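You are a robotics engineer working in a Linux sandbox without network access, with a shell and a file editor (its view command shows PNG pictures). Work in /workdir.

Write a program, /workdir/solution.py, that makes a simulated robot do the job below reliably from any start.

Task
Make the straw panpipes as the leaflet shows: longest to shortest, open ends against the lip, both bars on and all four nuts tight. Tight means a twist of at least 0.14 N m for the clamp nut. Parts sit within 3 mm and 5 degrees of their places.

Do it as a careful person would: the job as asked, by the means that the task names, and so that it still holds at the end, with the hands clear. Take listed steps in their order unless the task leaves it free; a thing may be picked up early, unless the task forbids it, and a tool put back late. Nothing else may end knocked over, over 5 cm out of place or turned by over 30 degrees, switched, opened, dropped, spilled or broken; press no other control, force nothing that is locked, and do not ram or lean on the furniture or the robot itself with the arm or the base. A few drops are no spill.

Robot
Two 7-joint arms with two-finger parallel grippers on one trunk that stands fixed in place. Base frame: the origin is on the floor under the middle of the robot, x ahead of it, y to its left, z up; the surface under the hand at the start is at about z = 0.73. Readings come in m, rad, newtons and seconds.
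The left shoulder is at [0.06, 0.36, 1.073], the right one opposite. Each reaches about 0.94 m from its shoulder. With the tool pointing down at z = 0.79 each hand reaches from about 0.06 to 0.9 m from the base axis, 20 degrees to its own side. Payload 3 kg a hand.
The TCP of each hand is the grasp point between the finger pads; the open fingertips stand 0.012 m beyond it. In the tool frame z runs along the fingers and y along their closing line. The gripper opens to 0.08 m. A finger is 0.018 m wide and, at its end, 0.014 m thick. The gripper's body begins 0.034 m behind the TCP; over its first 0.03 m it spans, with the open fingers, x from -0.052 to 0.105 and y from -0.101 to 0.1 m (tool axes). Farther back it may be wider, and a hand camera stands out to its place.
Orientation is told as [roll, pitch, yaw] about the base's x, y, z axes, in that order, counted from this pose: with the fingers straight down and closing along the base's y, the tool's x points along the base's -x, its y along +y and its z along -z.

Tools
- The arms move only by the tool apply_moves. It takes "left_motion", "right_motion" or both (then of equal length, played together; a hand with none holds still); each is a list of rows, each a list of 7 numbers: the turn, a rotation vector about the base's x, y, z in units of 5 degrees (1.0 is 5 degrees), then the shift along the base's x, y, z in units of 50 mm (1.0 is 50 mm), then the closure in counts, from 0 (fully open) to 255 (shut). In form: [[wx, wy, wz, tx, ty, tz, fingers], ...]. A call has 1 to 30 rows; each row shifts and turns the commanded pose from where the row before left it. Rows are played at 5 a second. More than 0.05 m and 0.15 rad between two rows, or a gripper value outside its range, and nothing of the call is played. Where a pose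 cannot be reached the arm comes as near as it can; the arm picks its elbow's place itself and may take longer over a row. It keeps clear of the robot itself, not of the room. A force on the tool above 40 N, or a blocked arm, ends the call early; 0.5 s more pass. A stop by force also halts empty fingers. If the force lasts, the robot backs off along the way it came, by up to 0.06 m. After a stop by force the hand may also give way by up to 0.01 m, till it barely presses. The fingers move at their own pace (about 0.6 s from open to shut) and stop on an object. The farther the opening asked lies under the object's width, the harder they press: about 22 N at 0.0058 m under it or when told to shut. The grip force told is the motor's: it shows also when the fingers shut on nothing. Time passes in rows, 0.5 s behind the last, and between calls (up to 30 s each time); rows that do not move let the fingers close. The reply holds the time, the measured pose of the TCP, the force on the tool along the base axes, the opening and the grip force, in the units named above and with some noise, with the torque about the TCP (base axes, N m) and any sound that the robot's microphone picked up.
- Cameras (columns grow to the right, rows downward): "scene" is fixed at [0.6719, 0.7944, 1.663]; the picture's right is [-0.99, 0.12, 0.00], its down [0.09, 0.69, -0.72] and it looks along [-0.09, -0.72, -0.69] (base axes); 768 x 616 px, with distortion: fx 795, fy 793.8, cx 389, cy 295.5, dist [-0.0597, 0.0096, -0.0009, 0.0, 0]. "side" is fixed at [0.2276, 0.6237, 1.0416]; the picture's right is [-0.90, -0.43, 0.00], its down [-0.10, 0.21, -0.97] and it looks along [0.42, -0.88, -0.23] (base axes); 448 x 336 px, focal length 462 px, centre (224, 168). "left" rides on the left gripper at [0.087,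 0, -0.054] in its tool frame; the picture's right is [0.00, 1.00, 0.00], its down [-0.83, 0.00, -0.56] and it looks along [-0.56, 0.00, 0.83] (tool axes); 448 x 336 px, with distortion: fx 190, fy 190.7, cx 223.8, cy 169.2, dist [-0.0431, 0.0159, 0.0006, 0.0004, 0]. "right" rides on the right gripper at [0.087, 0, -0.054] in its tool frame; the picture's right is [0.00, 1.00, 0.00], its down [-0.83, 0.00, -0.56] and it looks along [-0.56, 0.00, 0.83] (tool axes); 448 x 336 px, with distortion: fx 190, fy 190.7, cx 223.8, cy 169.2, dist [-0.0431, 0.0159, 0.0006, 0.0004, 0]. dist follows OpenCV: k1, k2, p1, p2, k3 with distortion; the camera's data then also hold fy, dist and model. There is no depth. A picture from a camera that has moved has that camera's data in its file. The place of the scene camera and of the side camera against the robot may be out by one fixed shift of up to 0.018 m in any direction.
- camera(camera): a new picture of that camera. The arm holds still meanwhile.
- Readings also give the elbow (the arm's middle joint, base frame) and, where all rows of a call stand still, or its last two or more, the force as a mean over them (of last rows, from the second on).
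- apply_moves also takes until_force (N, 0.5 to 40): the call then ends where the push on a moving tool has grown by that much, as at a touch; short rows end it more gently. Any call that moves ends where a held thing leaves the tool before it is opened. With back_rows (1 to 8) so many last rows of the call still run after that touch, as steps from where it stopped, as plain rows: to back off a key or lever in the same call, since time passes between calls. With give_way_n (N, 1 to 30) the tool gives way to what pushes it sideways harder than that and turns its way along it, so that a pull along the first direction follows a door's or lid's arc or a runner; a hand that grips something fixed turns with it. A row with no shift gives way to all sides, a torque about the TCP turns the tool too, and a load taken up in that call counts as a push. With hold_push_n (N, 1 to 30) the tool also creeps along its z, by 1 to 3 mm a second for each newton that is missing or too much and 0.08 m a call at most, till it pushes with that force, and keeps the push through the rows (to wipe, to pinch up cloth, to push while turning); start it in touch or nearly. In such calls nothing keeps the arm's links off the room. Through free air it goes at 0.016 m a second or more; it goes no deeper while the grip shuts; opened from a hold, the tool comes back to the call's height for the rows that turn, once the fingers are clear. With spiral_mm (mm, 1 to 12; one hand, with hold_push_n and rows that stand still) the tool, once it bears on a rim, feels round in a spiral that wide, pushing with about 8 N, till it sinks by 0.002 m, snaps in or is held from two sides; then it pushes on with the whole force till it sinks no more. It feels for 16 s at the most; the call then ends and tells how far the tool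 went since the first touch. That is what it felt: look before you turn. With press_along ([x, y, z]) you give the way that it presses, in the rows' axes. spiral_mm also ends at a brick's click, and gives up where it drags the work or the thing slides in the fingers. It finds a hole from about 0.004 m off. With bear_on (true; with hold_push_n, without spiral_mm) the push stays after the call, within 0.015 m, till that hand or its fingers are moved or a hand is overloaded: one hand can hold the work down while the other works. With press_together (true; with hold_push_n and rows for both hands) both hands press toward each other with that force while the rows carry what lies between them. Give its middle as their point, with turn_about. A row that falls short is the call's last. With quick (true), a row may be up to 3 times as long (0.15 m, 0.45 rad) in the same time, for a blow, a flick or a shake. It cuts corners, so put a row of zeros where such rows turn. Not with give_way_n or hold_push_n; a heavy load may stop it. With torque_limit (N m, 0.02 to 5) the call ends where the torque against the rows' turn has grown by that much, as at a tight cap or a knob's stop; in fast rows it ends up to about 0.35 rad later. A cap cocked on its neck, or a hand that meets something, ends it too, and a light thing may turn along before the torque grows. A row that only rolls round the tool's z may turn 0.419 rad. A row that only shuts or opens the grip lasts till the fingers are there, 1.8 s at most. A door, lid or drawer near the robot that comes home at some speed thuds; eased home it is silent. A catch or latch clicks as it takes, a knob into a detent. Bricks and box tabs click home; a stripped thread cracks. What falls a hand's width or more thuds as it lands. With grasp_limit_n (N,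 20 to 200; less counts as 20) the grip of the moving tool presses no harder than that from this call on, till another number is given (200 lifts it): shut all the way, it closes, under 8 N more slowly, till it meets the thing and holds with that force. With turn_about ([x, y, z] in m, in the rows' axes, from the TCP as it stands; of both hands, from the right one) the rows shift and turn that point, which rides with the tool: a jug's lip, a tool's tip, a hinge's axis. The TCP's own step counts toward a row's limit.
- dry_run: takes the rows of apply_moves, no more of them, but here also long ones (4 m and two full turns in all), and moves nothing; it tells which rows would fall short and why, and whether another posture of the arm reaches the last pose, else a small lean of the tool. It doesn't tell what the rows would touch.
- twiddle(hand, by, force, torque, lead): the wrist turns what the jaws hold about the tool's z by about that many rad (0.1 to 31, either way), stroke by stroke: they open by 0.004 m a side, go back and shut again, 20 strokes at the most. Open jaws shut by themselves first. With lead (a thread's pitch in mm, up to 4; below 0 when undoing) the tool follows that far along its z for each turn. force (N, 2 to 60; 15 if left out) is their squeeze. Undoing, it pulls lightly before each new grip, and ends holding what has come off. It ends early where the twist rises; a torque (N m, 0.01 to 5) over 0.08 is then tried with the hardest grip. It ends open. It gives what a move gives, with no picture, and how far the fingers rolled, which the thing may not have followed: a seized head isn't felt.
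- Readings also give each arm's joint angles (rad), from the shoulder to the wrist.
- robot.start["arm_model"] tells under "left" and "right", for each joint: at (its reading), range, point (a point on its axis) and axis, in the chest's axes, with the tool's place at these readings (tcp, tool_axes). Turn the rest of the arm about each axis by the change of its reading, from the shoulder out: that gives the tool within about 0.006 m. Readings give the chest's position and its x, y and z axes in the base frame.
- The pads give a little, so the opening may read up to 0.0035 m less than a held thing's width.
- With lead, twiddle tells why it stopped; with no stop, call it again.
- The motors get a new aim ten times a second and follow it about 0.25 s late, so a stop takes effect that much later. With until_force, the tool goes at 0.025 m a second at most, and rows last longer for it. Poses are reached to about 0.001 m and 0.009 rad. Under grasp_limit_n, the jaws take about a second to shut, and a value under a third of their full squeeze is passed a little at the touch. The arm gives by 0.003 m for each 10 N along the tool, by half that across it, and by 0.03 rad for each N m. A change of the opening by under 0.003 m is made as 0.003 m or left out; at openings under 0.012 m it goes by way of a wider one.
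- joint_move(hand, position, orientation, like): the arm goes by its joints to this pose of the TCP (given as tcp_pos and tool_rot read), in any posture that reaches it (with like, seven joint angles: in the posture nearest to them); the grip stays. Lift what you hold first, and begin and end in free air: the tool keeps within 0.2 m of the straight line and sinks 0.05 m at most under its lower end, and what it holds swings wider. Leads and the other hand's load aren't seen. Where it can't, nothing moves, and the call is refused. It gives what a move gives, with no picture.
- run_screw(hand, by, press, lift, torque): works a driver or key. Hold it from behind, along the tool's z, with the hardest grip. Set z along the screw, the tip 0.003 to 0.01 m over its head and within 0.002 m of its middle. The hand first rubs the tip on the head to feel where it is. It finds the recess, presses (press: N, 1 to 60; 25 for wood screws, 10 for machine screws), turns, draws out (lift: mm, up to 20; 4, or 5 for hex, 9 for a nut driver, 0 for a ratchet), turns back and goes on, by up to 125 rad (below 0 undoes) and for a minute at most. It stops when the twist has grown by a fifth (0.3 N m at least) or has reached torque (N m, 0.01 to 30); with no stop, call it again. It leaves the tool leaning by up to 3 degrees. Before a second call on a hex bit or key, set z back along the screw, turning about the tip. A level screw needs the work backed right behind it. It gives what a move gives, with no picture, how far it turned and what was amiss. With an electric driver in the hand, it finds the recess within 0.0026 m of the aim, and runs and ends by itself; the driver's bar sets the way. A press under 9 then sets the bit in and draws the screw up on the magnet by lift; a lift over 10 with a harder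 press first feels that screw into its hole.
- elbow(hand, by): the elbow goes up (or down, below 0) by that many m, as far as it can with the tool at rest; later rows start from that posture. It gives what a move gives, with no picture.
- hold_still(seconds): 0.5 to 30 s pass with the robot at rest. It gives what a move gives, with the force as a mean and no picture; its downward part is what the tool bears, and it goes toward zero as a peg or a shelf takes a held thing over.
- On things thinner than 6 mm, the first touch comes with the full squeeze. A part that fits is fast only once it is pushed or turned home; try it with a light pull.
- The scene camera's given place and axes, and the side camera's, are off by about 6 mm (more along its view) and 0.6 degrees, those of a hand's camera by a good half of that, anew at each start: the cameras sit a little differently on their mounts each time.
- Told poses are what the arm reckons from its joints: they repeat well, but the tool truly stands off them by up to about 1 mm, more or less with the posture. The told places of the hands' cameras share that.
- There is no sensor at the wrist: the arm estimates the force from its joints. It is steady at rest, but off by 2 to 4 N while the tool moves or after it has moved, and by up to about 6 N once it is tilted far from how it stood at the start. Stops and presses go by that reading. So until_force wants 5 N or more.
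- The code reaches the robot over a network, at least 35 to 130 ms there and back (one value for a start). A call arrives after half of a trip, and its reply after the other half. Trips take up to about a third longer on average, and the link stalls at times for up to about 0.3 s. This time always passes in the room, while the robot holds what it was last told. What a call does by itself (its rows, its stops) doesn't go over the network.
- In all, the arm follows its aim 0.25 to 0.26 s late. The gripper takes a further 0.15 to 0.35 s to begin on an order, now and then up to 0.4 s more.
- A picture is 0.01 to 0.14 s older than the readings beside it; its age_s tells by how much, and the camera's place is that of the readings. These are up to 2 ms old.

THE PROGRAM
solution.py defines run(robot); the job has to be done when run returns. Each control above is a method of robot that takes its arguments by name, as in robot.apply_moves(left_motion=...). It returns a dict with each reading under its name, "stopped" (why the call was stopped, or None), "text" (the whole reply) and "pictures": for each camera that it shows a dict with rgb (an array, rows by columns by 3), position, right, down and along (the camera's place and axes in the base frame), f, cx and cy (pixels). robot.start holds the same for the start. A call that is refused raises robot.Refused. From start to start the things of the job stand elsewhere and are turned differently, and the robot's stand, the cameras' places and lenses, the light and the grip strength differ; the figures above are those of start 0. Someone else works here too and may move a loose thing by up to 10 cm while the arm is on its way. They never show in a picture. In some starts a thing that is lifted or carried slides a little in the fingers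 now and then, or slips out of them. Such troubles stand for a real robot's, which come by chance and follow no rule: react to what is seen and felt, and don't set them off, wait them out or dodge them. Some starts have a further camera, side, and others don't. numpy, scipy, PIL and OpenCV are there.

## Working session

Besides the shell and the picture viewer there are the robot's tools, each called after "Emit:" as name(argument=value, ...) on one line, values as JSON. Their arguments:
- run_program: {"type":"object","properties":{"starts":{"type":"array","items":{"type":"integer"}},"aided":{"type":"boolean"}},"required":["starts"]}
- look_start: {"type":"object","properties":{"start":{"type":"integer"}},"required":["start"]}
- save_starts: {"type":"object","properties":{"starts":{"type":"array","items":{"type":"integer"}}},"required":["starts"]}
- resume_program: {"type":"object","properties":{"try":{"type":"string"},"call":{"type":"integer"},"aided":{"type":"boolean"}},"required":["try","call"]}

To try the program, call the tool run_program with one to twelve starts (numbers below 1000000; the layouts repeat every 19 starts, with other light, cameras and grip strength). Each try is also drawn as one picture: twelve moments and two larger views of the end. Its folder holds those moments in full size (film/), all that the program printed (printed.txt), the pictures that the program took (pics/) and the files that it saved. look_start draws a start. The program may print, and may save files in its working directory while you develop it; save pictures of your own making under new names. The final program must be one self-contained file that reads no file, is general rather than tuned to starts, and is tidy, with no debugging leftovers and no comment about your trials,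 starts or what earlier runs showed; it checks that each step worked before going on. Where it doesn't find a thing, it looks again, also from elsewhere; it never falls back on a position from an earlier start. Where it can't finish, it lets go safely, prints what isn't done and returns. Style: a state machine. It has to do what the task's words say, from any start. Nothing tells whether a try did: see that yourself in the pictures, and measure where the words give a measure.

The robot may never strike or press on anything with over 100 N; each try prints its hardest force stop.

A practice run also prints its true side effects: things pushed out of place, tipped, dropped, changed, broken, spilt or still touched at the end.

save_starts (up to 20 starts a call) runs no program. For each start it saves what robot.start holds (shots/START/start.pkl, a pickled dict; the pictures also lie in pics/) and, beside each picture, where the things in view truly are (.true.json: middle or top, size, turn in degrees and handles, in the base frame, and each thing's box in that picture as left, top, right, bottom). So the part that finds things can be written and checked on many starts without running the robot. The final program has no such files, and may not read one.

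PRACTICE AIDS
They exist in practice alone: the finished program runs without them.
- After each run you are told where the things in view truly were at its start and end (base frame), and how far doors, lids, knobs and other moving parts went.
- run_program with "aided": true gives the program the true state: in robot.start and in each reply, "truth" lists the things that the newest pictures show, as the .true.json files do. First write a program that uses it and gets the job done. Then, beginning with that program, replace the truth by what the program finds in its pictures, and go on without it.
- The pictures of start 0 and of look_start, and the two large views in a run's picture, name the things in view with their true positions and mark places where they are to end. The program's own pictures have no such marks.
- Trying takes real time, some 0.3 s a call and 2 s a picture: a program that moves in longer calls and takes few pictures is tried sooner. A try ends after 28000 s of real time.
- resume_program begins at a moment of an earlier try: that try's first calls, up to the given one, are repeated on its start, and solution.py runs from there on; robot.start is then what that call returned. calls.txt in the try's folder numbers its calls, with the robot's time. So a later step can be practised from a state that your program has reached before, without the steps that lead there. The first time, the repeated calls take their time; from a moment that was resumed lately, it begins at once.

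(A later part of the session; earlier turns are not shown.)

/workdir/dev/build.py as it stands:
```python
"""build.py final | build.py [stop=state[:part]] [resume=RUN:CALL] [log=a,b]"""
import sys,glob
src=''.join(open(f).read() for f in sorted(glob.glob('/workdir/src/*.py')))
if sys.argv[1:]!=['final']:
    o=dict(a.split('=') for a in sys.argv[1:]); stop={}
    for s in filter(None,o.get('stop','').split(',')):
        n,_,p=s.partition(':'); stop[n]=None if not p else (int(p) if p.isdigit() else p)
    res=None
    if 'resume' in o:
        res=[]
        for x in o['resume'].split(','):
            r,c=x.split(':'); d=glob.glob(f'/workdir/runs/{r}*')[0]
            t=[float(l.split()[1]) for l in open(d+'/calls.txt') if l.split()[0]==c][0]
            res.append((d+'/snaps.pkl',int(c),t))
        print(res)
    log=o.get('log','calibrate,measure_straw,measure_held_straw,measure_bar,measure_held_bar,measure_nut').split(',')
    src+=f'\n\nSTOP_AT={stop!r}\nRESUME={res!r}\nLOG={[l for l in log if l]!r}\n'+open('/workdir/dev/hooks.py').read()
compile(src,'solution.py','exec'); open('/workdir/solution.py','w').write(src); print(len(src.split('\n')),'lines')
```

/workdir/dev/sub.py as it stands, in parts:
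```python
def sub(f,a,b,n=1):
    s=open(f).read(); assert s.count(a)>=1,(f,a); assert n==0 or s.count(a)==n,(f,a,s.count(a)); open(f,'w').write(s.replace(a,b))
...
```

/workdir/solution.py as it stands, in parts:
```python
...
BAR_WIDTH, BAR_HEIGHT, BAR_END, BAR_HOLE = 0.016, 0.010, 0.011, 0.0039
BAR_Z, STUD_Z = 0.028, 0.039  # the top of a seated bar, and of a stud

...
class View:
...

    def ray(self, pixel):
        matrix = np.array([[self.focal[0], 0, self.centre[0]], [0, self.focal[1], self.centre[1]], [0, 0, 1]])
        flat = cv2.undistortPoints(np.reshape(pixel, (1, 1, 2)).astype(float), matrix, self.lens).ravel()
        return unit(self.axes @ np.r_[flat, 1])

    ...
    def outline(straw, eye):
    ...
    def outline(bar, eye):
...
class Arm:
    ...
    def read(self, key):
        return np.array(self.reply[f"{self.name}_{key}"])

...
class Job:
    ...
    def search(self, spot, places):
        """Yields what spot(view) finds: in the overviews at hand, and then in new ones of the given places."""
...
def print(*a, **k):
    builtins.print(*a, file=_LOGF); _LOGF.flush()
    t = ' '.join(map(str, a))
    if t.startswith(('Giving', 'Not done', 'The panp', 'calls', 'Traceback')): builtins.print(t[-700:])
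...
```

```bash
cd /workdir && sed -n 1,400p src/e_job.py
```

```text
# ---------------------------------------------------------------------------------------------- the job

Grasp = namedtuple("Grasp", "arm pose direct")  # direct: the same hand can take the part on to its place


class Job:
    """The state machine. Each state does one step and returns the next state, or None at the end."""

    TRIES = 8
    DRAW_IN = 0.04      # the frame is drawn so far from the leaflet, to make room for the hand
    STRAW_GRIP = 0.039  # from the open end
    BETWEEN_RAILS = 0.0535  # where the fingertips stroke a straw
    FRAME_TURN = 1.2 * DEG  # the loose frame turns along with a nut only under a twist well over TIGHT
    BAR_GRIP = 0.068    # from the first hole, which thus stays in the camera's view
    TIPPING = (-20 * DEG, 48 * DEG)  # the pitches between which the hand's body stays off the table
    # For the right arm: the place looked at on the frame, the distance, and the hand's pitch and yaw in degrees.
    CALIBRATION_VIEWS = [(0, 0, 0.26, 20, 0), (0, 0.15, 0.2, 0, -70), (0, 0.16, 0.17, 0, -20), (0, 0.13, 0.17, 0, 90),
                         (0, 0, 0.17, 10, 140), (0, -0.17, 0.17, 0, 90), (0, -0.16, 0.17, 0, 20), (0.05, 0, 0.17, 0, 0)]

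    def __init__(self, robot):
        self.arms = [Arm(robot, "right"), Arm(robot, "left")]
        self.arm = None                 # the arm at work; the other one is parked
        self.frame = self.first_place = self.home = None
        self.overviews = []
        self.tries = Counter()
        self.part = self.held = None
        self.overhang = 0.0             # how far the far end of a held straw or bar stands out from the fingers
        self.straws_laid, self.gaps = 0, []
        self.bars_on, self.bar_astray = [], False
        self.turned = [None] * 4        # how far each stud's nut has been run down
        self.tight = [False] * 4
        self.put_aside = []             # the place of a nut that has just been set down

    def run(self):
        state = self.find_frame
        try:
            while state:
                try:
                    state = state()
                except Hitch as hitch:
                    print(f"{state.__name__}: {hitch}")
                    self.count(state.__name__ + " failed", self.part)
                    state = self.recover
        except GiveUp as reason:
            print(f"Giving up: {reason}.")
            for step in (self.recover, self.park):
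                try:
                    step()
                except Hitch as hitch:
                    print(hitch)
        self.report()

    def count(self, *what):
        """Counts a try at something, and returns how many went before it."""
        self.tries[what] += 1
        if self.tries[what] > self.TRIES:
            raise GiveUp(f"too many tries ({', '.join(map(str, what))})")
        return self.tries[what] - 1

    def report(self):
        missing = [f"{11 - self.straws_laid} straws"] if self.straws_laid < 11 else []
        missing += [f"straw {number + 1} at the lip" for number, gap in enumerate(self.gaps) if abs(gap) > 0.003]
        missing += [f"the {name} bar" for name in BARS if name not in self.bars_on]
        missing += [f"the {name} nut" for name, tight in zip(STUD_NAMES, self.tight) if not tight]
        print("Not done: " + ", ".join(missing) + "." if missing else "The panpipes are finished.")

    # ------------------------------------------------------------------------------------------ moving about

    def can(self, arm, pose, overhang=0.0):
        """Whether an arm reaches a pose with its hand, and the end of a rod in it, clear of the leaflet."""
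        if self.first_place is None:
            return arm.reaches(pose)
        points = np.vstack([HAND_CORNERS @ tool_axes(*pose[3:]).T, overhang * direction(pose[4])])
        x, y, z = local(self.first_place, pose[:3] + points).T
        room = np.maximum(LEAFLET_X + (z + PLATE) * np.tan(LEAFLET_LEAN) - x, np.abs(y) - LEAFLET_HALF_WIDTH)
        return arm.reaches(pose) and room.min() > 0.008

    def travel(self, goal, opening=None):
        """Up, across and down to a pose; the way across is drawn in toward the robot till it is clear."""
        arm, goal = self.arm, self.arm.wound(goal)
        arm.rise()
        overhang = self.overhang if arm.holds_something else 0.0
        arm.opening = arm.opening if opening is None else opening
        ends = np.array([arm.pose, above(goal)])
        inward = np.c_[[0.45, 0.15 * arm.side] - ends[:, :2], np.zeros((2, 3))]
        ways = [ends + share * inward for share in (0, 0.1, 0.2, 0.4, 0.6, 0.8, 1)]
        clear = (way for way in ways if all(self.can(arm, pose, overhang) for pose in np.linspace(*way, 20)[1:-1]))
        arm.go(*next(clear, ways[-1]), ends[1])
        if goal[2] < TRAVEL_Z:
            arm.creep(goal)

    def park(self):
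        if self.arm:
            self.travel(np.array([0.42, 0.52 * self.arm.side, TABLE_Z + 0.25, 0, 0]), OPEN)
            if self.arm.is_tangled:
                self.arm.untangle()

    def use(self, arm):
        """Makes an arm the one at work, with the other one out of its way and its camera calibrated."""
        if arm is not self.arm:
            self.park()
            self.arm = arm
        if not arm.calibrated and self.frame is not None:
            self.calibrate_camera()

    def by_preference(self):
        return sorted(self.arms, key=lambda arm: arm is not self.arm)

    def nearest_arm(self, point):
        return min(self.arms, key=lambda arm: np.linalg.norm(point[:3] - arm.shoulder))

    def use_for(self, pose):
        """Goes on with the arm at work if it reaches a pose, else with the nearest one."""
        self.use(self.arm if self.arm.reaches(pose) else self.nearest_arm(pose))

    def toward_shoulder(self, rod):
        """The level direction across a straw or bar that leads to the working arm's side of it."""
        across = direction(rod[3] + np.pi / 2)
        return across if (self.arm.shoulder - rod[:3]) @ across > 0 else -across

    def bare_table(self, x=0.0):
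        """A place on the table before the rest of the bars, within reach of both hands."""
        return place(self.home, [-0.2 + x, 0.08, -PLATE])

    def pick(self, plan, opening, widths, squeeze, overhang=0.0):
        """Grips a part that has one of some widths, and lifts it. Returns the pose in which it was gripped."""
        self.use(plan.arm)
        arm, pose = plan.arm, plan.pose
        self.travel(raised(pose, 0.015), opening)
        if not arm.feel(pose) and arm.tcp[2] > pose[2] + 0.004:
            raise Hitch("something is in the way of the fingers")
        gripped = arm.now
        arm.grip(SHUT, grasp_limit_n=squeeze)
        found = arm.read("grip_width")
        if not any(width - 0.0035 < found < width + 0.0015 for width in widths):
            arm.grip(opening)
            raise Hitch(f"the fingers closed to {1000 * found:.0f} mm")
        self.overhang = overhang
        arm.rise()
        return gripped

    def put_down(self, pose, opening):
        """Lowers what the hand holds till it is at a pose or touches, and lets go of it."""
        self.travel(above(pose))
        self.arm.feel(self.arm.wound(pose))
        self.arm.grip(opening)
        self.held, self.overviews = None, []

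    # ------------------------------------------------------------------------------------------ looking

    def view_of(self, target, distance):
        """A view of a place by the arm that gets closest to it."""
        def stand(arm):
            poses = [arm.pose_to_see(target, distance, pitch * DEG, arm.heading(target) / 2) for pitch in (20, 10, 0)]
            return next((pose for pose in poses if arm.reaches(pose)), poses[-1])

        self.use(next((arm for arm in self.by_preference() if arm.reaches(stand(arm))),
                      self.nearest_arm(target)))
        self.travel(self.arm.within_reach(stand(self.arm)), OPEN)
        return self.arm.look()

    def search(self, spot, places):
        """Yields what spot(view) finds: in the overviews at hand, and then in new ones of the given places."""
        for view in reversed(self.overviews):
            yield from spot(view)
        self.overviews = self.overviews[-1:] if self.straws_laid < 11 else []
        for x, y in places + [(0.05, 0.0), (-0.17, -0.18), (-0.17, 0.18), (0.1, -0.48), (0.1, 0.48), (0.2, 0.0)]:
            self.overviews.append(self.view_of(place(self.first_place, [x, y, 0]), 0.32))
            yield from spot(self.overviews[-1])

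    def may_be_loose(self, view, points, colour):
        """At which points a colour in a view is neither the leaflet's, nor a label's, nor that of a fitted part."""
        def seen_at(height):
            rays = points - view.eye
            return local(self.frame, view.eye + rays * (self.frame[2] + height - view.eye[2]) / rays[..., 2:])

        x, y, _ = np.moveaxis(local(self.first_place, points), -1, 0)
        taken = (x > LEAFLET_X) & (np.abs(y) < LEAFLET_HALF_WIDTH + 0.2 * x - 0.04)
        taken |= (np.abs(seen_at(0)[..., :2]) < [0.014, 0.135]).all(-1)
        for number, length in enumerate(STRAW_LENGTHS[:self.straws_laid]):
            off = seen_at(STRAW_Z)[..., :2] - [LIP_X + length / 2, SLOT_Y[number]]
            taken |= (np.abs(off) < [length / 2 + 0.01, 0.012]).all(-1) & (NOTES[number] == colour)
        for stud, turned in zip(STUDS, self.turned):
            taken |= (np.linalg.norm((seen_at(NUT_Z - 0.005) - stud)[..., :2], axis=-1) < 0.022) & (turned is not None)
        return ~taken

    def track_frame(self, view):
        """Takes the frame's pose from the labels in a view, if they are where they should be."""
        found = locate_frame(view, self.frame)
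        if found:
            self.frame = found[0]
        return found is not None

    def over_frame(self, back=0.0, height=0.0):
        return np.r_[place(self.frame, [0.11 - back, 0, 0.145 + height]), 10 * DEG, self.frame[3]]

    def hover(self, seat):
        """Brings the held straw or bar near seat(), clear of the labels, and finds them afresh. Returns the view."""
        for again in (False, True):
            if again:
                self.look_at_frame()
            self.travel(above(pose_to_bring(*self.held, seat())) + np.r_[0.012 * direction(self.frame[3]), 0, 0])
            view = self.arm.look()
            if self.track_frame(view):
                break
        return view

    def look_at_frame(self):
        """Takes a view of the whole frame and finds it there, searching farther off if it has moved."""
        arm = self.arm
        for back, height in ((0, 0), (0.06, 0.1)):
            pose = self.over_frame(back, height)
            if arm.holds_something and self.part in BARS:
                pose[4] += 90 * DEG
            self.travel(arm.within_reach(pose), None if arm.holds_something else OPEN)
            view = arm.look()
            for reach, turn in ((0.025, 8 * DEG), (0.15, 30 * DEG)):
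                pose, count = match_labels(view, self.frame, reach, turn)
                found = locate_frame(view, pose, loose=True) if count > 3.5 else None
                if found:
                    self.frame = found[0]
                    if height == 0:
                        return view
                    break
        raise Hitch("the frame is not where it was")

    def calibrate_camera(self):
        """Finds how the working arm's camera sits on its mount, from the letters as seen from several sides."""
        arm, sightings, woods = self.arm, [], []
        mirror = -arm.side
        for x, y, distance, pitch, yaw in self.CALIBRATION_VIEWS:
            target = place(self.frame, [x, mirror * y, 0])
            pose = arm.within_reach(arm.pose_to_see(target, distance, pitch * DEG, self.frame[3] + mirror * yaw * DEG))
            if not self.can(arm, pose):
                continue
            self.travel(pose, OPEN)
            view = arm.look()
            found = locate_frame(view, self.frame, 0.02)
            if found:
                sightings.append((view, *found[1:]))
                corners = place(self.frame, grid(span(0.004, 0.001), [-0.148, -0.143, 0.143, 0.148]))
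                woods += list(view.at(view.hsv, corners[view.sees(corners)])[:, 1]) if view.sees(corners).any() else []
        if len(sightings) < 3:
            raise Hitch(f"the {arm.name} camera sees too few letters")
        correction, frame, scatter = calibrate(sightings, self.frame)
        if scatter > 0.8:
            raise Hitch(f"the views of the {arm.name} camera do not agree")
        arm.correction, arm.calibrated, self.frame = correction, True, frame
        arm.wood = float(np.clip(np.median(woods), 0.5, 0.68)) if woods else arm.wood

    # ------------------------------------------------------------------------------------------ states: the frame

    def find_frame(self):
        for arm in self.arms[::-1]:
            self.use(arm)
        for x, y in ((0.65, -0.2), (0.65, 0.15), (0.5, -0.45), (0.45, 0.0)):
            guess = np.array([x, y, TABLE_Z + PLATE, 0.0])
            pose, count = match_labels(self.view_of(guess[:3], 0.33), guess, 0.25, 40 * DEG)
            if count > 5:
                self.frame = self.first_place = pose
                self.use(self.nearest_arm(pose))
                self.first_place = self.frame.copy()
                self.home = np.r_[place(self.frame, [-self.DRAW_IN, 0, 0]), self.frame[3]]
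                return self.inspect
        raise GiveUp("the frame is nowhere to be seen")

    def inspect(self):
        """Looks at the frame and chooses the first step that is not done."""
        if self.arm.is_tangled:
            self.park()
        self.use_for(self.over_frame())
        view = self.look_at_frame()
        self.part, state = next(self.steps_left(view), (None, self.finish))
        return state

    def steps_left(self, view):
        """Yields each part that still needs work, with the state that does it, in the order of the leaflet."""
        if not self.bar_astray:
            if not self.bars_on:
                self.straws_laid = next((n for n in range(11) if not straw_is_laid(view, self.frame, n)), 11)
            self.gaps = [gap_to_lip(view, self.frame, number) for number in range(self.straws_laid)]
            for number, gap in enumerate(self.gaps):
                tries = self.tries["seat", number, self.stage()]
                if abs(gap) > 0.0012 + 0.0003 * tries and tries < 6:
                    yield number, self.seat_straw
        if not self.straws_laid and local(self.home, self.frame[:3])[0] > 0.008 and self.tries["draw in",] < 3:
            yield None, self.draw_frame_in
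        if self.straws_laid < 11:
            yield self.straws_laid, self.fetch_straw
        for name in BARS:
            if name not in self.bars_on and bar_is_on(view, self.frame, name):
                self.bars_on, self.bar_astray = self.bars_on + [name], False
            if name not in self.bars_on:
                yield name, self.fetch_bar
        if self.frame_has_strayed() and self.tries["square",] < self.TRIES:
            yield None, self.square_frame
        for stud, turned in enumerate(self.turned):
            if turned is None or turned < FREE_TURN:
                yield stud, self.fetch_nut if turned is None else self.run_nut_down
        for stud, tight in enumerate(self.tight):  # last, since a clamped straw can hardly be moved
            if not tight:
                yield stud, self.tighten_nut

    def stage(self):
        return "clamped" if any(self.tight) else "under the bars" if self.bars_on else "bare"

    def frame_has_strayed(self):
        """Whether the frame is well off its working place, or is getting far from where it stood at first."""
        middles = np.array([place(pose, STUDS.mean(0))[:2] for pose in (self.frame, self.home, self.first_place)])
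        from_home, from_first = np.linalg.norm(middles[1:] - middles[0], axis=1)
        askew = abs(wrap(self.frame[3] - self.home[3]))
        return from_home > 0.015 or from_first > self.DRAW_IN + 0.006 or askew > 6 * DEG

    def recover(self):
        """After a hitch: puts what the hand still holds on the bare table and gets the hand clear."""
        arm = self.arm
        if arm.holds_something and self.held is not None:
            self.put_down(np.r_[self.bare_table() + 0.017 * UP, 0, self.home[3] + 70 * DEG], 0.035)
        elif arm.opening == SHUT:
            arm.grip(float(arm.read("grip_width")) + 0.006)
        self.held, self.overviews = None, []
        arm.rise()
        return self.find_frame if self.home is None else self.inspect

    def draw_frame_in(self):
        """Hooks the open fingers behind the front rail and draws the frame away from the leaflet."""
        self.count("draw in")
        hook = np.r_[place(self.frame, [0.05, 0.012, 0.0145]), 0, self.frame[3]]
        way = np.r_[(local(self.home, self.frame[:3])[0] + 0.0035) * direction(self.frame[3]), 0, 0]
        self.use_for(hook)
        self.travel(hook, OPEN)
        hook = self.arm.wound(hook)
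        self.arm.push(hook - way, step=0.004, until_force=15)
        self.arm.push(hook - 0.92 * way, settle=0)
        self.frame[:3] -= 0.92 * way[:3]
        return self.inspect

    def square_frame(self):
        """Takes the frame by its front bar and slides it back to its working place."""
        self.count("square")
        handle = STUDS[list(BARS["white"])].mean(0) + (BAR_Z + 0.005) * UP
        here, there = (np.r_[place(pose, handle), 0, pose[3] + 90 * DEG] for pose in (self.frame, self.home))
        there[2] = here[2]
        self.use(self.nearest_arm(here))
        self.travel(here, 0.026)
        self.arm.grip(SHUT, grasp_limit_n=200)
        self.arm.push(*np.linspace(self.arm.wound(here), self.arm.wound(there), 9)[1:], step=0.005, until_force=15)
        self.arm.grip(0.026)
        self.frame = np.r_[self.home[:2], self.frame[2], self.home[3]]
        return self.inspect

    def finish(self):
        self.park()
        return None

    # ------------------------------------------------------------------------------------------ states: straws

    def straw_release(self, number):
        """Where a straw is let go: just over its notches and a little short of the lip."""
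        return seat_of_straw(self.frame, number) + np.r_[0.005 * direction(self.frame[3]) + 0.0115 * UP, 0, 0]

    def plan_straw(self, straw, number, grip):
        """The hand and pose to take a straw with; it leans no more than its reach calls for."""
        plans = []
        for lean in np.array([0, -5, -10, -15]) * DEG:
            pitch = np.clip(lean - straw[4], -15 * DEG, 25 * DEG)
            pose = np.r_[point_on(straw, grip) + (tip_drop(pitch + straw[4]) - 0.004) * UP, pitch, straw[3]]
            release = pose_to_bring(straw, pose, self.straw_release(number))
            for arm in self.by_preference():
                if self.can(arm, pose):
                    plans.append(Grasp(arm, arm.wound(pose), self.can(arm, release) and abs(release[3]) < 17 * DEG))
        return max(plans, key=lambda plan: plan.direct, default=None)

    def fetch_straw(self):
        number = self.part
        grip = min(self.STRAW_GRIP + 0.014 * (self.count("straw", number) // 2), STRAW_LENGTHS[number] - 0.02)

        def spot(view):
            rough = spot_straw(view, number, self.may_be_loose)
            return [] if rough is None else [rough]

        for rough in self.search(spot, [(0.02, -0.3), (0.02, 0.31)]):
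            straw, plan = self.close_look_at_straw(rough, number, grip)
            if plan:
                break
        else:
            raise Hitch(f"the {NOTES[number]} straw is nowhere within reach")
        self.pick(plan, 0.026, [2 * STRAW_RADIUS], 20, STRAW_LENGTHS[number] - grip)
        self.held = (straw, plan.pose)
        return self.lay_straw if plan.direct else self.set_straw_aside

    def close_look_at_straw(self, rough, number, grip):
        """Measures a straw from beside and from over it; gives its pose and how to take it."""
        plan = self.plan_straw(rough, number, grip)
        if plan is None:
            return None, None
        self.use(plan.arm)
        shift = 0.075 * self.toward_shoulder(rough) + 0.16 * UP
```

```bash
cd /workdir && sed -n 401,800p src/e_job.py
```

```text
        self.travel(self.arm.within_reach(plan.pose + np.r_[shift, 0, 0]), OPEN)
        beside = self.arm.look()
        rough = spot_straw(beside, number, self.may_be_loose)
        plan = None if rough is None else self.plan_straw(rough, number, grip)
        if plan is None:
            return None, None
        self.use(plan.arm)
        self.travel(raised(plan.pose, 0.066), 0.05)
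        straw = measure_straw([beside, self.arm.look()], rough, number)
        return straw, None if straw is None else self.plan_straw(straw, number, grip)

    def set_straw_aside(self):
        """Lays the straw level on the bare table, where either hand can take it afresh."""
        goal = np.r_[self.bare_table(-0.085) + (STRAW_RADIUS + 0.001) * UP, self.home[3] - 55 * DEG, 0.0]
        pose = pose_to_bring(*self.held, goal)
        pose[3] = np.clip(pose[3], -15 * DEG, 25 * DEG)
        pose[2] = max(pose[2], TABLE_Z + 0.002 + tip_drop(pose[3]))
        self.put_down(pose, 0.02)
        return self.fetch_straw

    def lay_straw(self):
        arm, number = self.arm, self.part
        view = self.hover(lambda: self.straw_release(number))
        now = arm.now
        expected = carried(*self.held, now)
        straw = measure_held_straw(view, expected, number) if arm.holds_something else None
        if straw is None:
            raise Hitch("the straw is not in the fingers as it was")
        straw[3] = expected[3]
        straw[4] = straw[4] if abs(straw[4]) > 2 * DEG else 0.0
        release = pose_to_bring(straw, now, self.straw_release(number))
        release[2] = max(release[2], self.frame[2] + STRAW_Z + STRAW_RADIUS + 0.0015 + tip_drop(release[3]))
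        self.held = (straw, now)
        if abs(release[3]) > 19 * DEG or not self.can(arm, release):
            return self.set_straw_aside
        arm.go(above(release), settle=0)
        arm.creep(release)
        arm.grip(0.017)
        self.held = None
        return self.inspect

    def seat_straw(self):
        """Sets a fingertip on the straw and strokes it up to the lip, or back off the lip's top."""
        number, gap = self.part, self.gaps[self.part]
        depth = 0.003 + 0.0005 * min(self.count("seat", number, self.stage()), 3)
        stroke = np.clip(gap + np.copysign(0.0025, gap), -0.01, 0.01)
        inward = -np.copysign(0.004, SLOT_Y[number])  # clear of the nuts; and the seam between the pads would slip
        top = place(self.frame, [self.BETWEEN_RAILS + stroke / 2, SLOT_Y[number] + inward, STRAW_Z + STRAW_RADIUS])
        touches = [np.r_[top + tip_drop(pitch) * UP, pitch, self.frame[3]] for pitch in -5 * DEG * np.arange(4)]
        self.use_for(touches[-1])
        touch = self.arm.wound(next((pose for pose in touches if self.arm.reaches(pose)), touches[-1]))
        self.travel(raised(touch, 0.008), SHUT)
        pressed = raised(touch, -depth)
        self.arm.push(pressed, pressed, pressed - np.r_[stroke * direction(self.frame[3]), 0, 0], step=0.002)
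        return self.inspect

    # ------------------------------------------------------------------------------------------ states: bars

    def plan_bar(self, bar):
        pose = np.r_[point_on(bar, self.BAR_GRIP) + 0.004 * UP, np.clip(-bar[4], -12 * DEG, 12 * DEG), bar[3]]
        release = pose_to_bring(bar, pose, seat_of_bar(self.frame, self.part))
        plans = [Grasp(arm, arm.wound(pose), self.can(arm, release)) for arm in self.by_preference()
                 if self.can(arm, pose)]
        return max(plans, key=lambda plan: plan.direct, default=None)

    def fetch_bar(self):
        name = self.part
        self.count("bar", name)
        self.overviews = []

        def spot(view):
            rough = spot_bar(view, name, lambda points: local(self.first_place, points)[..., 0] < LEAFLET_X)
            if rough is None:
                return []
            return [rough, np.r_[point_on(rough, hole_distance(name)), rough[3] - np.pi, 0.0]]

        for rough in self.search(spot, [(-0.1, 0.0)]):
            plan = self.plan_bar(rough)
            if plan is None:
                continue
            self.use(plan.arm)
            views = []
            for aside, height in ((0.06, 0.09), (0.0, 0.065)):
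                shift = aside * self.toward_shoulder(rough) - 0.025 * direction(rough[3]) + height * UP
                self.travel(self.arm.within_reach(plan.pose + np.r_[shift, 0, 0]), OPEN)
                views.append(self.arm.look())
            bar = measure_bar(views, rough)
            plan = None if bar is None else self.plan_bar(bar)
            if plan:
                break
        else:
            raise Hitch(f"the {name} bar is nowhere within reach")
        self.pick(plan, 0.029, [BAR_WIDTH, BAR_HEIGHT], 200, hole_distance(name) + BAR_END - self.BAR_GRIP)
        self.held, self.bar_astray = (bar, plan.pose), True
        on_frame = local(self.frame, point_on(bar, np.array([0.0, hole_distance(name)])))[:, 0].max() > 0.01
        if self.arm.read("grip_width") < BAR_WIDTH - 0.0035:
            return self.roll_bar_over
        return self.lay_bar if plan.direct and (self.bars_on or not on_frame) else self.set_bar_aside

    def put_bar_on_table(self, height):
        """Lays the held bar on the bare table, and returns the pose of the hand that lets go of it."""
        yaw = self.home[3] + 90 * DEG
        goal = np.r_[self.bare_table() - 0.2 * direction(yaw) + (height + 0.001) * UP, yaw, 0.0]
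        pose = pose_to_bring(*self.held, goal)
        pose[3] = np.clip(pose[3], -15 * DEG, 25 * DEG)
        pose[2] = max(pose[2], TABLE_Z + 0.002 + tip_drop(pose[3]))
        self.put_down(pose, 0.026)
        self.bar_astray = False
        return self.arm.wound(pose)

    def set_bar_aside(self):
        """Lays the bar on the bare table, so that the straws can be checked before it is taken afresh."""
        self.put_bar_on_table(BAR_HEIGHT)
        return self.inspect

    def roll_bar_over(self):
        """Stands a bar that is on its side on the bare table, and drags its top edge over with one fingertip."""
        pose = self.put_bar_on_table(BAR_WIDTH)
        across = np.r_[direction(pose[4] - np.pi / 2), 0, 0]
        pose[2] = TABLE_Z + BAR_WIDTH + tip_drop(pose[3])
        edge = pose - (self.arm.read("grip_width") / 2 - BAR_HEIGHT / 2 + 0.003) * across
        self.arm.go(raised(pose, 0.003), raised(edge, 0.003), step=0.005)
        self.arm.push(raised(edge, -0.0015), raised(edge, -0.0015) + 0.006 * across,
                      raised(edge, -0.004) + 0.012 * across, step=0.001)
        return self.inspect

    def check_held_bar(self, view):
        """Takes the bar's place in the fingers from a new view, and returns the bar's pose."""
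        now = self.arm.now
        bar = measure_held_bar(view, carried(*self.held, now)) if self.arm.holds_something else None
        if bar is None:
            raise Hitch("the bar is not in the fingers as it was")
        bar[3] = now[4] + np.clip(wrap(bar[3] - now[4]) / 2, -0.003, 0.003)  # the pads keep it in line with the hand
        self.held = (bar, now)
        return bar

    def lay_bar(self):
        """Brings the holes over the studs and lowers the bar; lets go only once it is seen to be down on both."""
        arm, name = self.arm, self.part
        for swing in np.array([0, -0.3, 0.3, 0, -0.55, 0.55]) * DEG:
            self.check_held_bar(self.hover(lambda: seat_of_bar(self.frame, name)))
            seat = seat_of_bar(self.frame, name)
            release = raised(pose_to_bring(*self.held, seat + [0, 0, 0, swing, 0]), 0.001)
            if abs(release[3]) > 15 * DEG:
                break
            release[2] = max(release[2], seat[2] - BAR_HEIGHT + 0.0015 + tip_drop(release[3]))
            arm.home_in(raised(release, 0.026))
            arm.feel(release)
            bar = self.check_held_bar(arm.look())
            if (point_on(bar, np.array([0.0, hole_distance(name)]))[:, 2] < seat[2] + 0.012).all():
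                arm.grip(0.025)
                self.held = None
                return self.inspect
        return self.set_bar_aside

    # ------------------------------------------------------------------------------------------ states: nuts

    @staticmethod
    def nut_grip(nut, pitch, yaw):
        """The pose that has a nut between the pads, with the fingertips just over what it lies on."""
        tilt = nut_tilt(nut)
        under = min(0.005 if 5 * DEG < tilt < 55 * DEG else 0.007, nut_drop(tilt) - 0.002, nut[2] - TABLE_Z - 0.002)
        return np.r_[nut[:3] - (tip_drop(pitch) - under) / np.cos(pitch) * tool_axes(pitch, yaw)[:, 2], pitch, yaw]

    def nut_on_stud(self, stud):
        """The pose of a nut that has just caught a stud's thread."""
        return np.r_[place(self.frame, STUDS[stud] + NUT_Z * UP), 0, 0]

    def grip_over_stud(self, arm, stud, pitch):
        """The pose, from the side of the arm's shoulder, in which a hand can set a nut on a stud; or None."""
        nut = self.nut_on_stud(stud)
        poses = [self.nut_grip(nut, pitch, arm.heading(nut) + swing * DEG) for swing in (0, 15, -15, 30, -30)]
        return next((pose for pose in poses if self.can(arm, pose)), None)

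    def grips_of_nut(self, nut, yaws, pitches):
        """Yields each arm and pose, the likeliest first, that can take a nut."""
        for yaw in yaws:
            for pitch in np.array(pitches) * DEG:
                for arm in self.by_preference():
                    pose = arm.wound(self.nut_grip(nut, pitch, yaw))
                    if self.can(arm, pose):
                        yield arm, pose

    def plan_nut(self, nut, stud, attempt):
        """The hand and pose to take a nut with; None if it is out of reach."""
        tilt = nut_tilt(nut)
        if tilt < 30 * DEG:  # the fingers close along the racks' rails, unless that has failed before
            first = (0, 45, -45, 90)[attempt % 4]
            yaws = self.first_place[3] + np.array(sorted(range(-60, 61, 15), key=lambda yaw: abs(yaw - first))) * DEG
            plans = [Grasp(arm, pose, tilt < 5 * DEG and self.grip_over_stud(arm, stud, pose[3]) is not None)
                     for arm, pose in self.grips_of_nut(nut, yaws, (0, -5, -10, -15))]
            if plans:
                return max(plans, key=lambda plan: plan.direct)

        def slant_left(plan):
            upright = upright_pitch(nut, plan.pose)
            return max(abs(upright - np.clip(upright, *self.TIPPING)), 25 * DEG)

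        yaws = np.arange(4) * np.pi / 2 + (bearing(nut_axis(nut)) if np.sin(tilt) > 0.4 else self.home[3] + attempt)
        plans = [Grasp(arm, pose, False)
                 for arm, pose in self.grips_of_nut(nut, yaws, (0, -10, 10, -20, 20, 25, 30, 35, 40))]
        return min(plans, key=slant_left, default=None)

    def fetch_nut(self):
        stud = self.part
        attempt, side = self.count("nut", stud), np.sign(STUDS[stud, 1])

        def spot(view):
            points = [point for point in spot_nuts(view, self.may_be_loose)
                      if abs(local(self.first_place, point)[1]) < 0.52]
            return sorted(points, key=lambda point: point[0])

        candidates, self.put_aside, self.overviews = self.put_aside, [], []
        for rough in chain(candidates, self.search(spot, [(0.14, 0.29 * side), (0.14, -0.29 * side)])):
            views = self.close_views(rough)
            nut = measure_nut(views, rough)
            if nut is None or not self.may_be_loose(views[0], nut[:3], "red"):
                continue
            for other in range(4):
                if self.has_caught(nut, other):
                    self.turned[other] = self.turned_at_most(nut, other)
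                    return self.inspect
            plan = self.plan_nut(nut, stud, attempt)
            if plan:
                break
        else:
            raise Hitch("no loose nut is within reach")
        gripped = self.pick(plan, 0.034, [2 * NUT_RADIUS + 0.001, NUT_STAND + KNOB / 2, KNOB], 200)
        self.held = ((nut[:3] - gripped[:3]) @ tool_axes(*plan.pose[3:]) * [1, 0, 1], upright_pitch(nut, plan.pose))
        return self.start_nut if plan.direct and self.arm.read("grip_width") > 0.018 else self.set_nut_aside

    def close_views(self, point):
        """Two views of a place, from as near as the hand gets."""
        views = []
        self.use(next((arm for arm in self.by_preference() if np.linalg.norm((point - arm.shoulder)[:2]) < 0.8),
                      self.nearest_arm(point)))
        arm = self.arm
        for swing in (35, -35):
            poses = [arm.pose_to_see(point, distance, pitch * DEG, arm.heading(point) + swing * DEG)
                     for distance, pitch in ((0.14, 0), (0.17, -10), (0.21, -10), (0.26, -10))]
            self.travel(next((pose for pose in poses if self.can(arm, pose)), arm.within_reach(poses[-1])), OPEN)
            views.append(arm.look())
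        return views

    def has_caught(self, nut, stud):
        off = nut - self.nut_on_stud(stud)
        return np.linalg.norm(off[:2]) < 0.005 and -0.011 < off[2] < 0.002

    def turned_at_most(self, nut, stud):
        """How far a nut on a stud may have been run down, to judge by its height."""
        return np.clip((self.nut_on_stud(stud)[2] - nut[2] + 0.0005) / THREAD_PITCH * 2 * np.pi, 0, FREE_TURN)

    def set_nut_aside(self):
        """Sets the nut on the bare table, tipped toward upright as far as the table lets the hand lean."""
        offset, upright = self.held
        spot = self.bare_table(-0.01)
        spot[1] = 0.05 * self.arm.side * (self.count("nut aside", self.part) % 3)
        pitch, yaw = np.clip(upright, *self.TIPPING), self.home[3] - self.arm.side * 90 * DEG
        axes = tool_axes(pitch, yaw)
        pose = np.r_[spot + (nut_drop(pitch - upright) + 0.0015) * UP - axes @ offset, pitch, yaw]
        lowest = min((HAND_CORNERS @ axes.T)[:, 2].min() - 0.003, -tip_drop(pitch) - 0.0015)
        pose[2] = max(pose[2], TABLE_Z - lowest)
        self.put_down(pose, 0.034)
        self.put_aside = [spot + NUT_STAND * UP]
        return self.fetch_nut

    def start_nut(self):
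        """Sets the nut over its stud, feeling round for the hole if it stays on top."""
        arm, stud, offset = self.arm, self.part, self.held[0]
        pitch = arm.pose[3]
        view = self.look_at_frame()
        if not arm.holds_something:
            raise Hitch("the nut is not in the fingers")
        shift, pose = measure_held_nut(view, offset, pitch), self.grip_over_stud(arm, stud, pitch)
        if pose is None or shift is None:
            return self.set_nut_aside
        pose[:3] = self.nut_on_stud(stud)[:3] - tool_axes(*pose[3:]) @ (offset + shift) - 0.0007 * UP
        self.travel(raised(pose, 0.009))
        for hop in ((0, 0), (1, 0), (-1, 0), (0, 1), (0, -1), (1, 1), (-1, 1), (1, -1), (-1, -1), (2, 0), (-2, 0)):
            down = arm.wound(pose) + np.r_[spin(pose[4]) @ [*hop, 0] * 0.0016, 0, 0]
            arm.go(raised(arm.pose, max(down[2] + 0.009 - arm.pose[2], 0)), raised(down, 0.009), step=0.005)
            arm.push(down, step=0.002)
            if arm.tcp[2] < down[2] + 0.0025:
                self.held, self.turned[stud] = None, 0.0
                arm.grip(0.03)
                return self.run_nut_down
        return self.set_nut_aside

    def lose_track_of_nut(self, stud, why):
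        """Has the next search for a nut begin at its stud."""
        self.turned[stud], self.put_aside = None, [self.nut_on_stud(stud)[:3]]
        raise Hitch(why)

    def see_nut_on_stud(self, stud):
        """Measures the nut between the open fingers from two sides."""
        arm, views = self.arm, []
        for swing in (-35, 35):
            arm.go(np.r_[arm.pose[:4], arm.heading(arm.pose) + swing * DEG], step=0.005)
            views.append(arm.look())
        guess = raised(self.nut_on_stud(stud), -THREAD_PITCH * min(self.turned[stud], FULL_TURN) / (2 * np.pi))
        nut, share = fit_outline(views, nut_outline, guess, [0.002, 0.002, 0.002, 0.1, 0.1], (6, 3, 1.5))
        if share < 0.5 or nut_tilt(nut) > 6 * DEG or not self.has_caught(nut, stud):
            self.lose_track_of_nut(stud, "the nut has not caught the thread")
        return nut

    def go_round_nut(self, stud):
        """Brings the open fingers round a nut on its stud. Returns the first and the last yaw of a stroke."""
        middle = self.nut_on_stud(stud)[:3]
        middle[2] = self.frame[2] + BAR_Z + 0.005
        for pitch in np.array([0, 0, -8, -12, -16]) * DEG:
            for arm in self.by_preference():
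                centre = np.r_[middle + tip_drop(pitch) * UP, pitch, 0.0]
                for mean, half in ((arm.middle_yaw(middle), 2.5), (arm.heading(middle), 0.75)):
                    if all(self.can(arm, centre + [0, 0, 0, 0, yaw]) for yaw in mean + span(half, half / 8)):
                        if arm is not self.arm or np.linalg.norm(arm.tcp - centre[:3]) > 0.01:
                            self.use(arm)
                            self.look_at_frame()
                            centre[:2] = self.nut_on_stud(stud)[:2]
                            self.travel(above(centre) + [0, 0, 0, 0, arm.heading(middle)], 0.03)
                        arm.creep(np.r_[centre[:4], arm.pose[4]])
                        centre[:2] = self.see_nut_on_stud(stud)[:2]
                        return centre, mean + half, mean - half
        raise GiveUp(f"the {STUD_NAMES[stud]} stud is out of reach")

    def run_nut_down(self):
        """Turns the nut in long strokes till it is a little short of the bar."""
        stud = self.part
        self.count("run down", stud)
        centre, first, last = self.go_round_nut(stud)
        arm = self.arm
        arm.opening = 0.028
        arm.go(np.r_[centre[:4], arm.pose[4]], step=0.005)
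        while self.turned[stud] < FREE_TURN:
            stroke = min(first - last, FREE_TURN + 0.05 - self.turned[stud])
            arm.turn(first - arm.pose[4])
            self.grip_nut()
            self.turned[stud] += stroke
            arm.turn(-stroke)
            arm.grip(0.028)
        if self.see_nut_on_stud(stud)[2] > self.nut_on_stud(stud)[2] - 0.0035:
            self.lose_track_of_nut(stud, "the nut has not gone down its stud")
        return self.inspect

    def grip_nut(self):
        self.arm.grip(SHUT, grasp_limit_n=200)
        if not 0.018 < self.arm.read("grip_width") < 0.0235:
            raise Hitch("the nut is not between the fingers")

    def tighten_nut(self):
        """Twists the nut stroke by stroke, till the twist is ample or the frame turns along."""
        stud = self.part
        self.count("tighten", stud)
        centre, _, _ = self.go_round_nut(stud)
        arm, yaw = self.arm, self.frame[3]
        start = np.r_[centre[:4], arm.heading(centre) + 0.75]
        arm.go(start, step=0.005)
        idle = [arm.twist(-0.1) for _ in range(7)]
        firm_strokes = 0
        for _ in range(8):
            arm.go(start, step=0.005)
            twists, ample, gives = self.tightening_stroke(stud, start[4] - 1.45, idle)
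            firm_strokes += np.convolve(twists, np.ones(4) / 4).max() > 1.4 * TIGHT  # a weak grip slips round the knob
            if gives:
                self.look_at_frame()
            frame_turned = yaw - self.frame[3] > 0.8 * self.FRAME_TURN
            if ample or firm_strokes > 1 or (frame_turned and max(twists) > TIGHT):
                print(f"The {STUD_NAMES[stud]} nut is tight: {max(twists):.2f} N m.")
                self.tight[stud] = True
            if self.tight[stud] or gives:
                return self.inspect
        raise Hitch("the nut does not come tight")

    def tightening_stroke(self, stud, last_yaw, idle):
        """Turns the nut in small steps, bearing down on it; adds the torques read while it runs free to idle.

        Returns the twists over idle, whether they became ample, and whether the frame seems to turn along."""
        arm, twists, ample, gives = self.arm, [0.0, 0.0], False, False
        self.grip_nut()
        arm.push(raised(arm.pose, -0.0025), step=0.002)
        while arm.pose[4] > last_yaw and not (ample or gives):
            runs_free = self.turned[stud] < FULL_TURN - 0.1
            step = 0.11 if runs_free and twists[-1] < TIGHT else 0.05
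            self.turned[stud] += step
            torque = arm.twist(-step)
            if runs_free:
                idle.append(torque)
            twists.append(torque - np.median(idle))
            ample = min(twists[-2:]) > 2 * TIGHT and self.turned[stud] > FULL_TURN + 0.35
            gives = self.frame[3] - frame_yaw(arm.look(), self.frame) > self.FRAME_TURN
        arm.grip(0.028)
        return twists, ample, gives


def run(robot):
    Job(robot).run()
```

```bash
cd /workdir && cat dev/sub.py && grep -n "STUD_Z\|\.ray(" src/*.py && python3 - <<'E'
exec(open('/workdir/dev/sub.py').read())
sub(A,"BAR_Z, STUD_Z = 0.028, 0.039  # the top of a seated bar, and of a stud","BAR_Z = 0.028               # the top of a seated bar")
s=open(A).read()
i=s.index("    def ray(self, pixel):"); j=s.index("    @staticmethod\n    def at_pixels")
open(A,'w').write(s[:i]+s[j:])
E
python3 dev/build.py final && awk 'length>120{print FILENAME": "FNR}' solution.py; python3 -m pyflakes solution.py 2>&1 | head; python3 - <<'E'
import re,ast
s=open('/workdir/solution.py').read()
t=ast.parse(s)
names=set()
for n in ast.walk(t):
    if isinstance(n,(ast.FunctionDef,ast.ClassDef)): names.add(n.name)
    if isinstance(n,ast.Assign):
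        for x in n.targets:
            for y in ast.walk(x):
                if isinstance(y,ast.Name) and y.id.isupper(): names.add(y.id)
                if isinstance(y,ast.Attribute): names.add(y.attr)
for n in sorted(names):
    if len(re.findall(r'\b'+n+r'\b',s))<2: print('unused',n)
print([l for l in s.split('\n') if re.search(r'open\(|pickle|truth|imwrite|\.save|debug|trial\b|start \d',l)])
E
```

```text
def sub(f,a,b,n=1):
    s=open(f).read(); assert s.count(a)>=1,(f,a); assert n==0 or s.count(a)==n,(f,a,s.count(a)); open(f,'w').write(s.replace(a,b))
def between(f,a,b,new):
    "replace from the start of a up to (not including) b"
    s=open(f).read(); assert s.count(a)==1,(a,s.count(a)); i=s.index(a); j=s.index(b,i+len(a)) if b else len(s); open(f,'w').write(s[:i]+new+s[j:])
A,B,D,E=['/workdir/src/'+x for x in ('a_base.py','b_parts.py','d_arm.py','e_job.py')]
src/a_base.py:45:BAR_Z, STUD_Z = 0.028, 0.039  # the top of a seated bar, and of a stud
1763 lines
python3.13: No module named pyflakes
['            trial = guess + scaled * trust', '            off = [((view.project(outline(trial, view.eye)[0]) - edges) * normals).sum(1)[found]']
```

```bash
cd /workdir && python3 - <<'E'
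exec(open('/workdir/dev/sub.py').read())
sub(A,"trial = guess + scaled * trust","model = guess + scaled * trust")
sub(A,"outline(trial, view.eye)","outline(model, view.eye)")
E
python3 dev/build.py final && cp solution.py /workdir/dev/final_v1.py && tail -5 solution.py
```

```text
1763 lines
        return twists, ample, gives


def run(robot):
    Job(robot).run()
```

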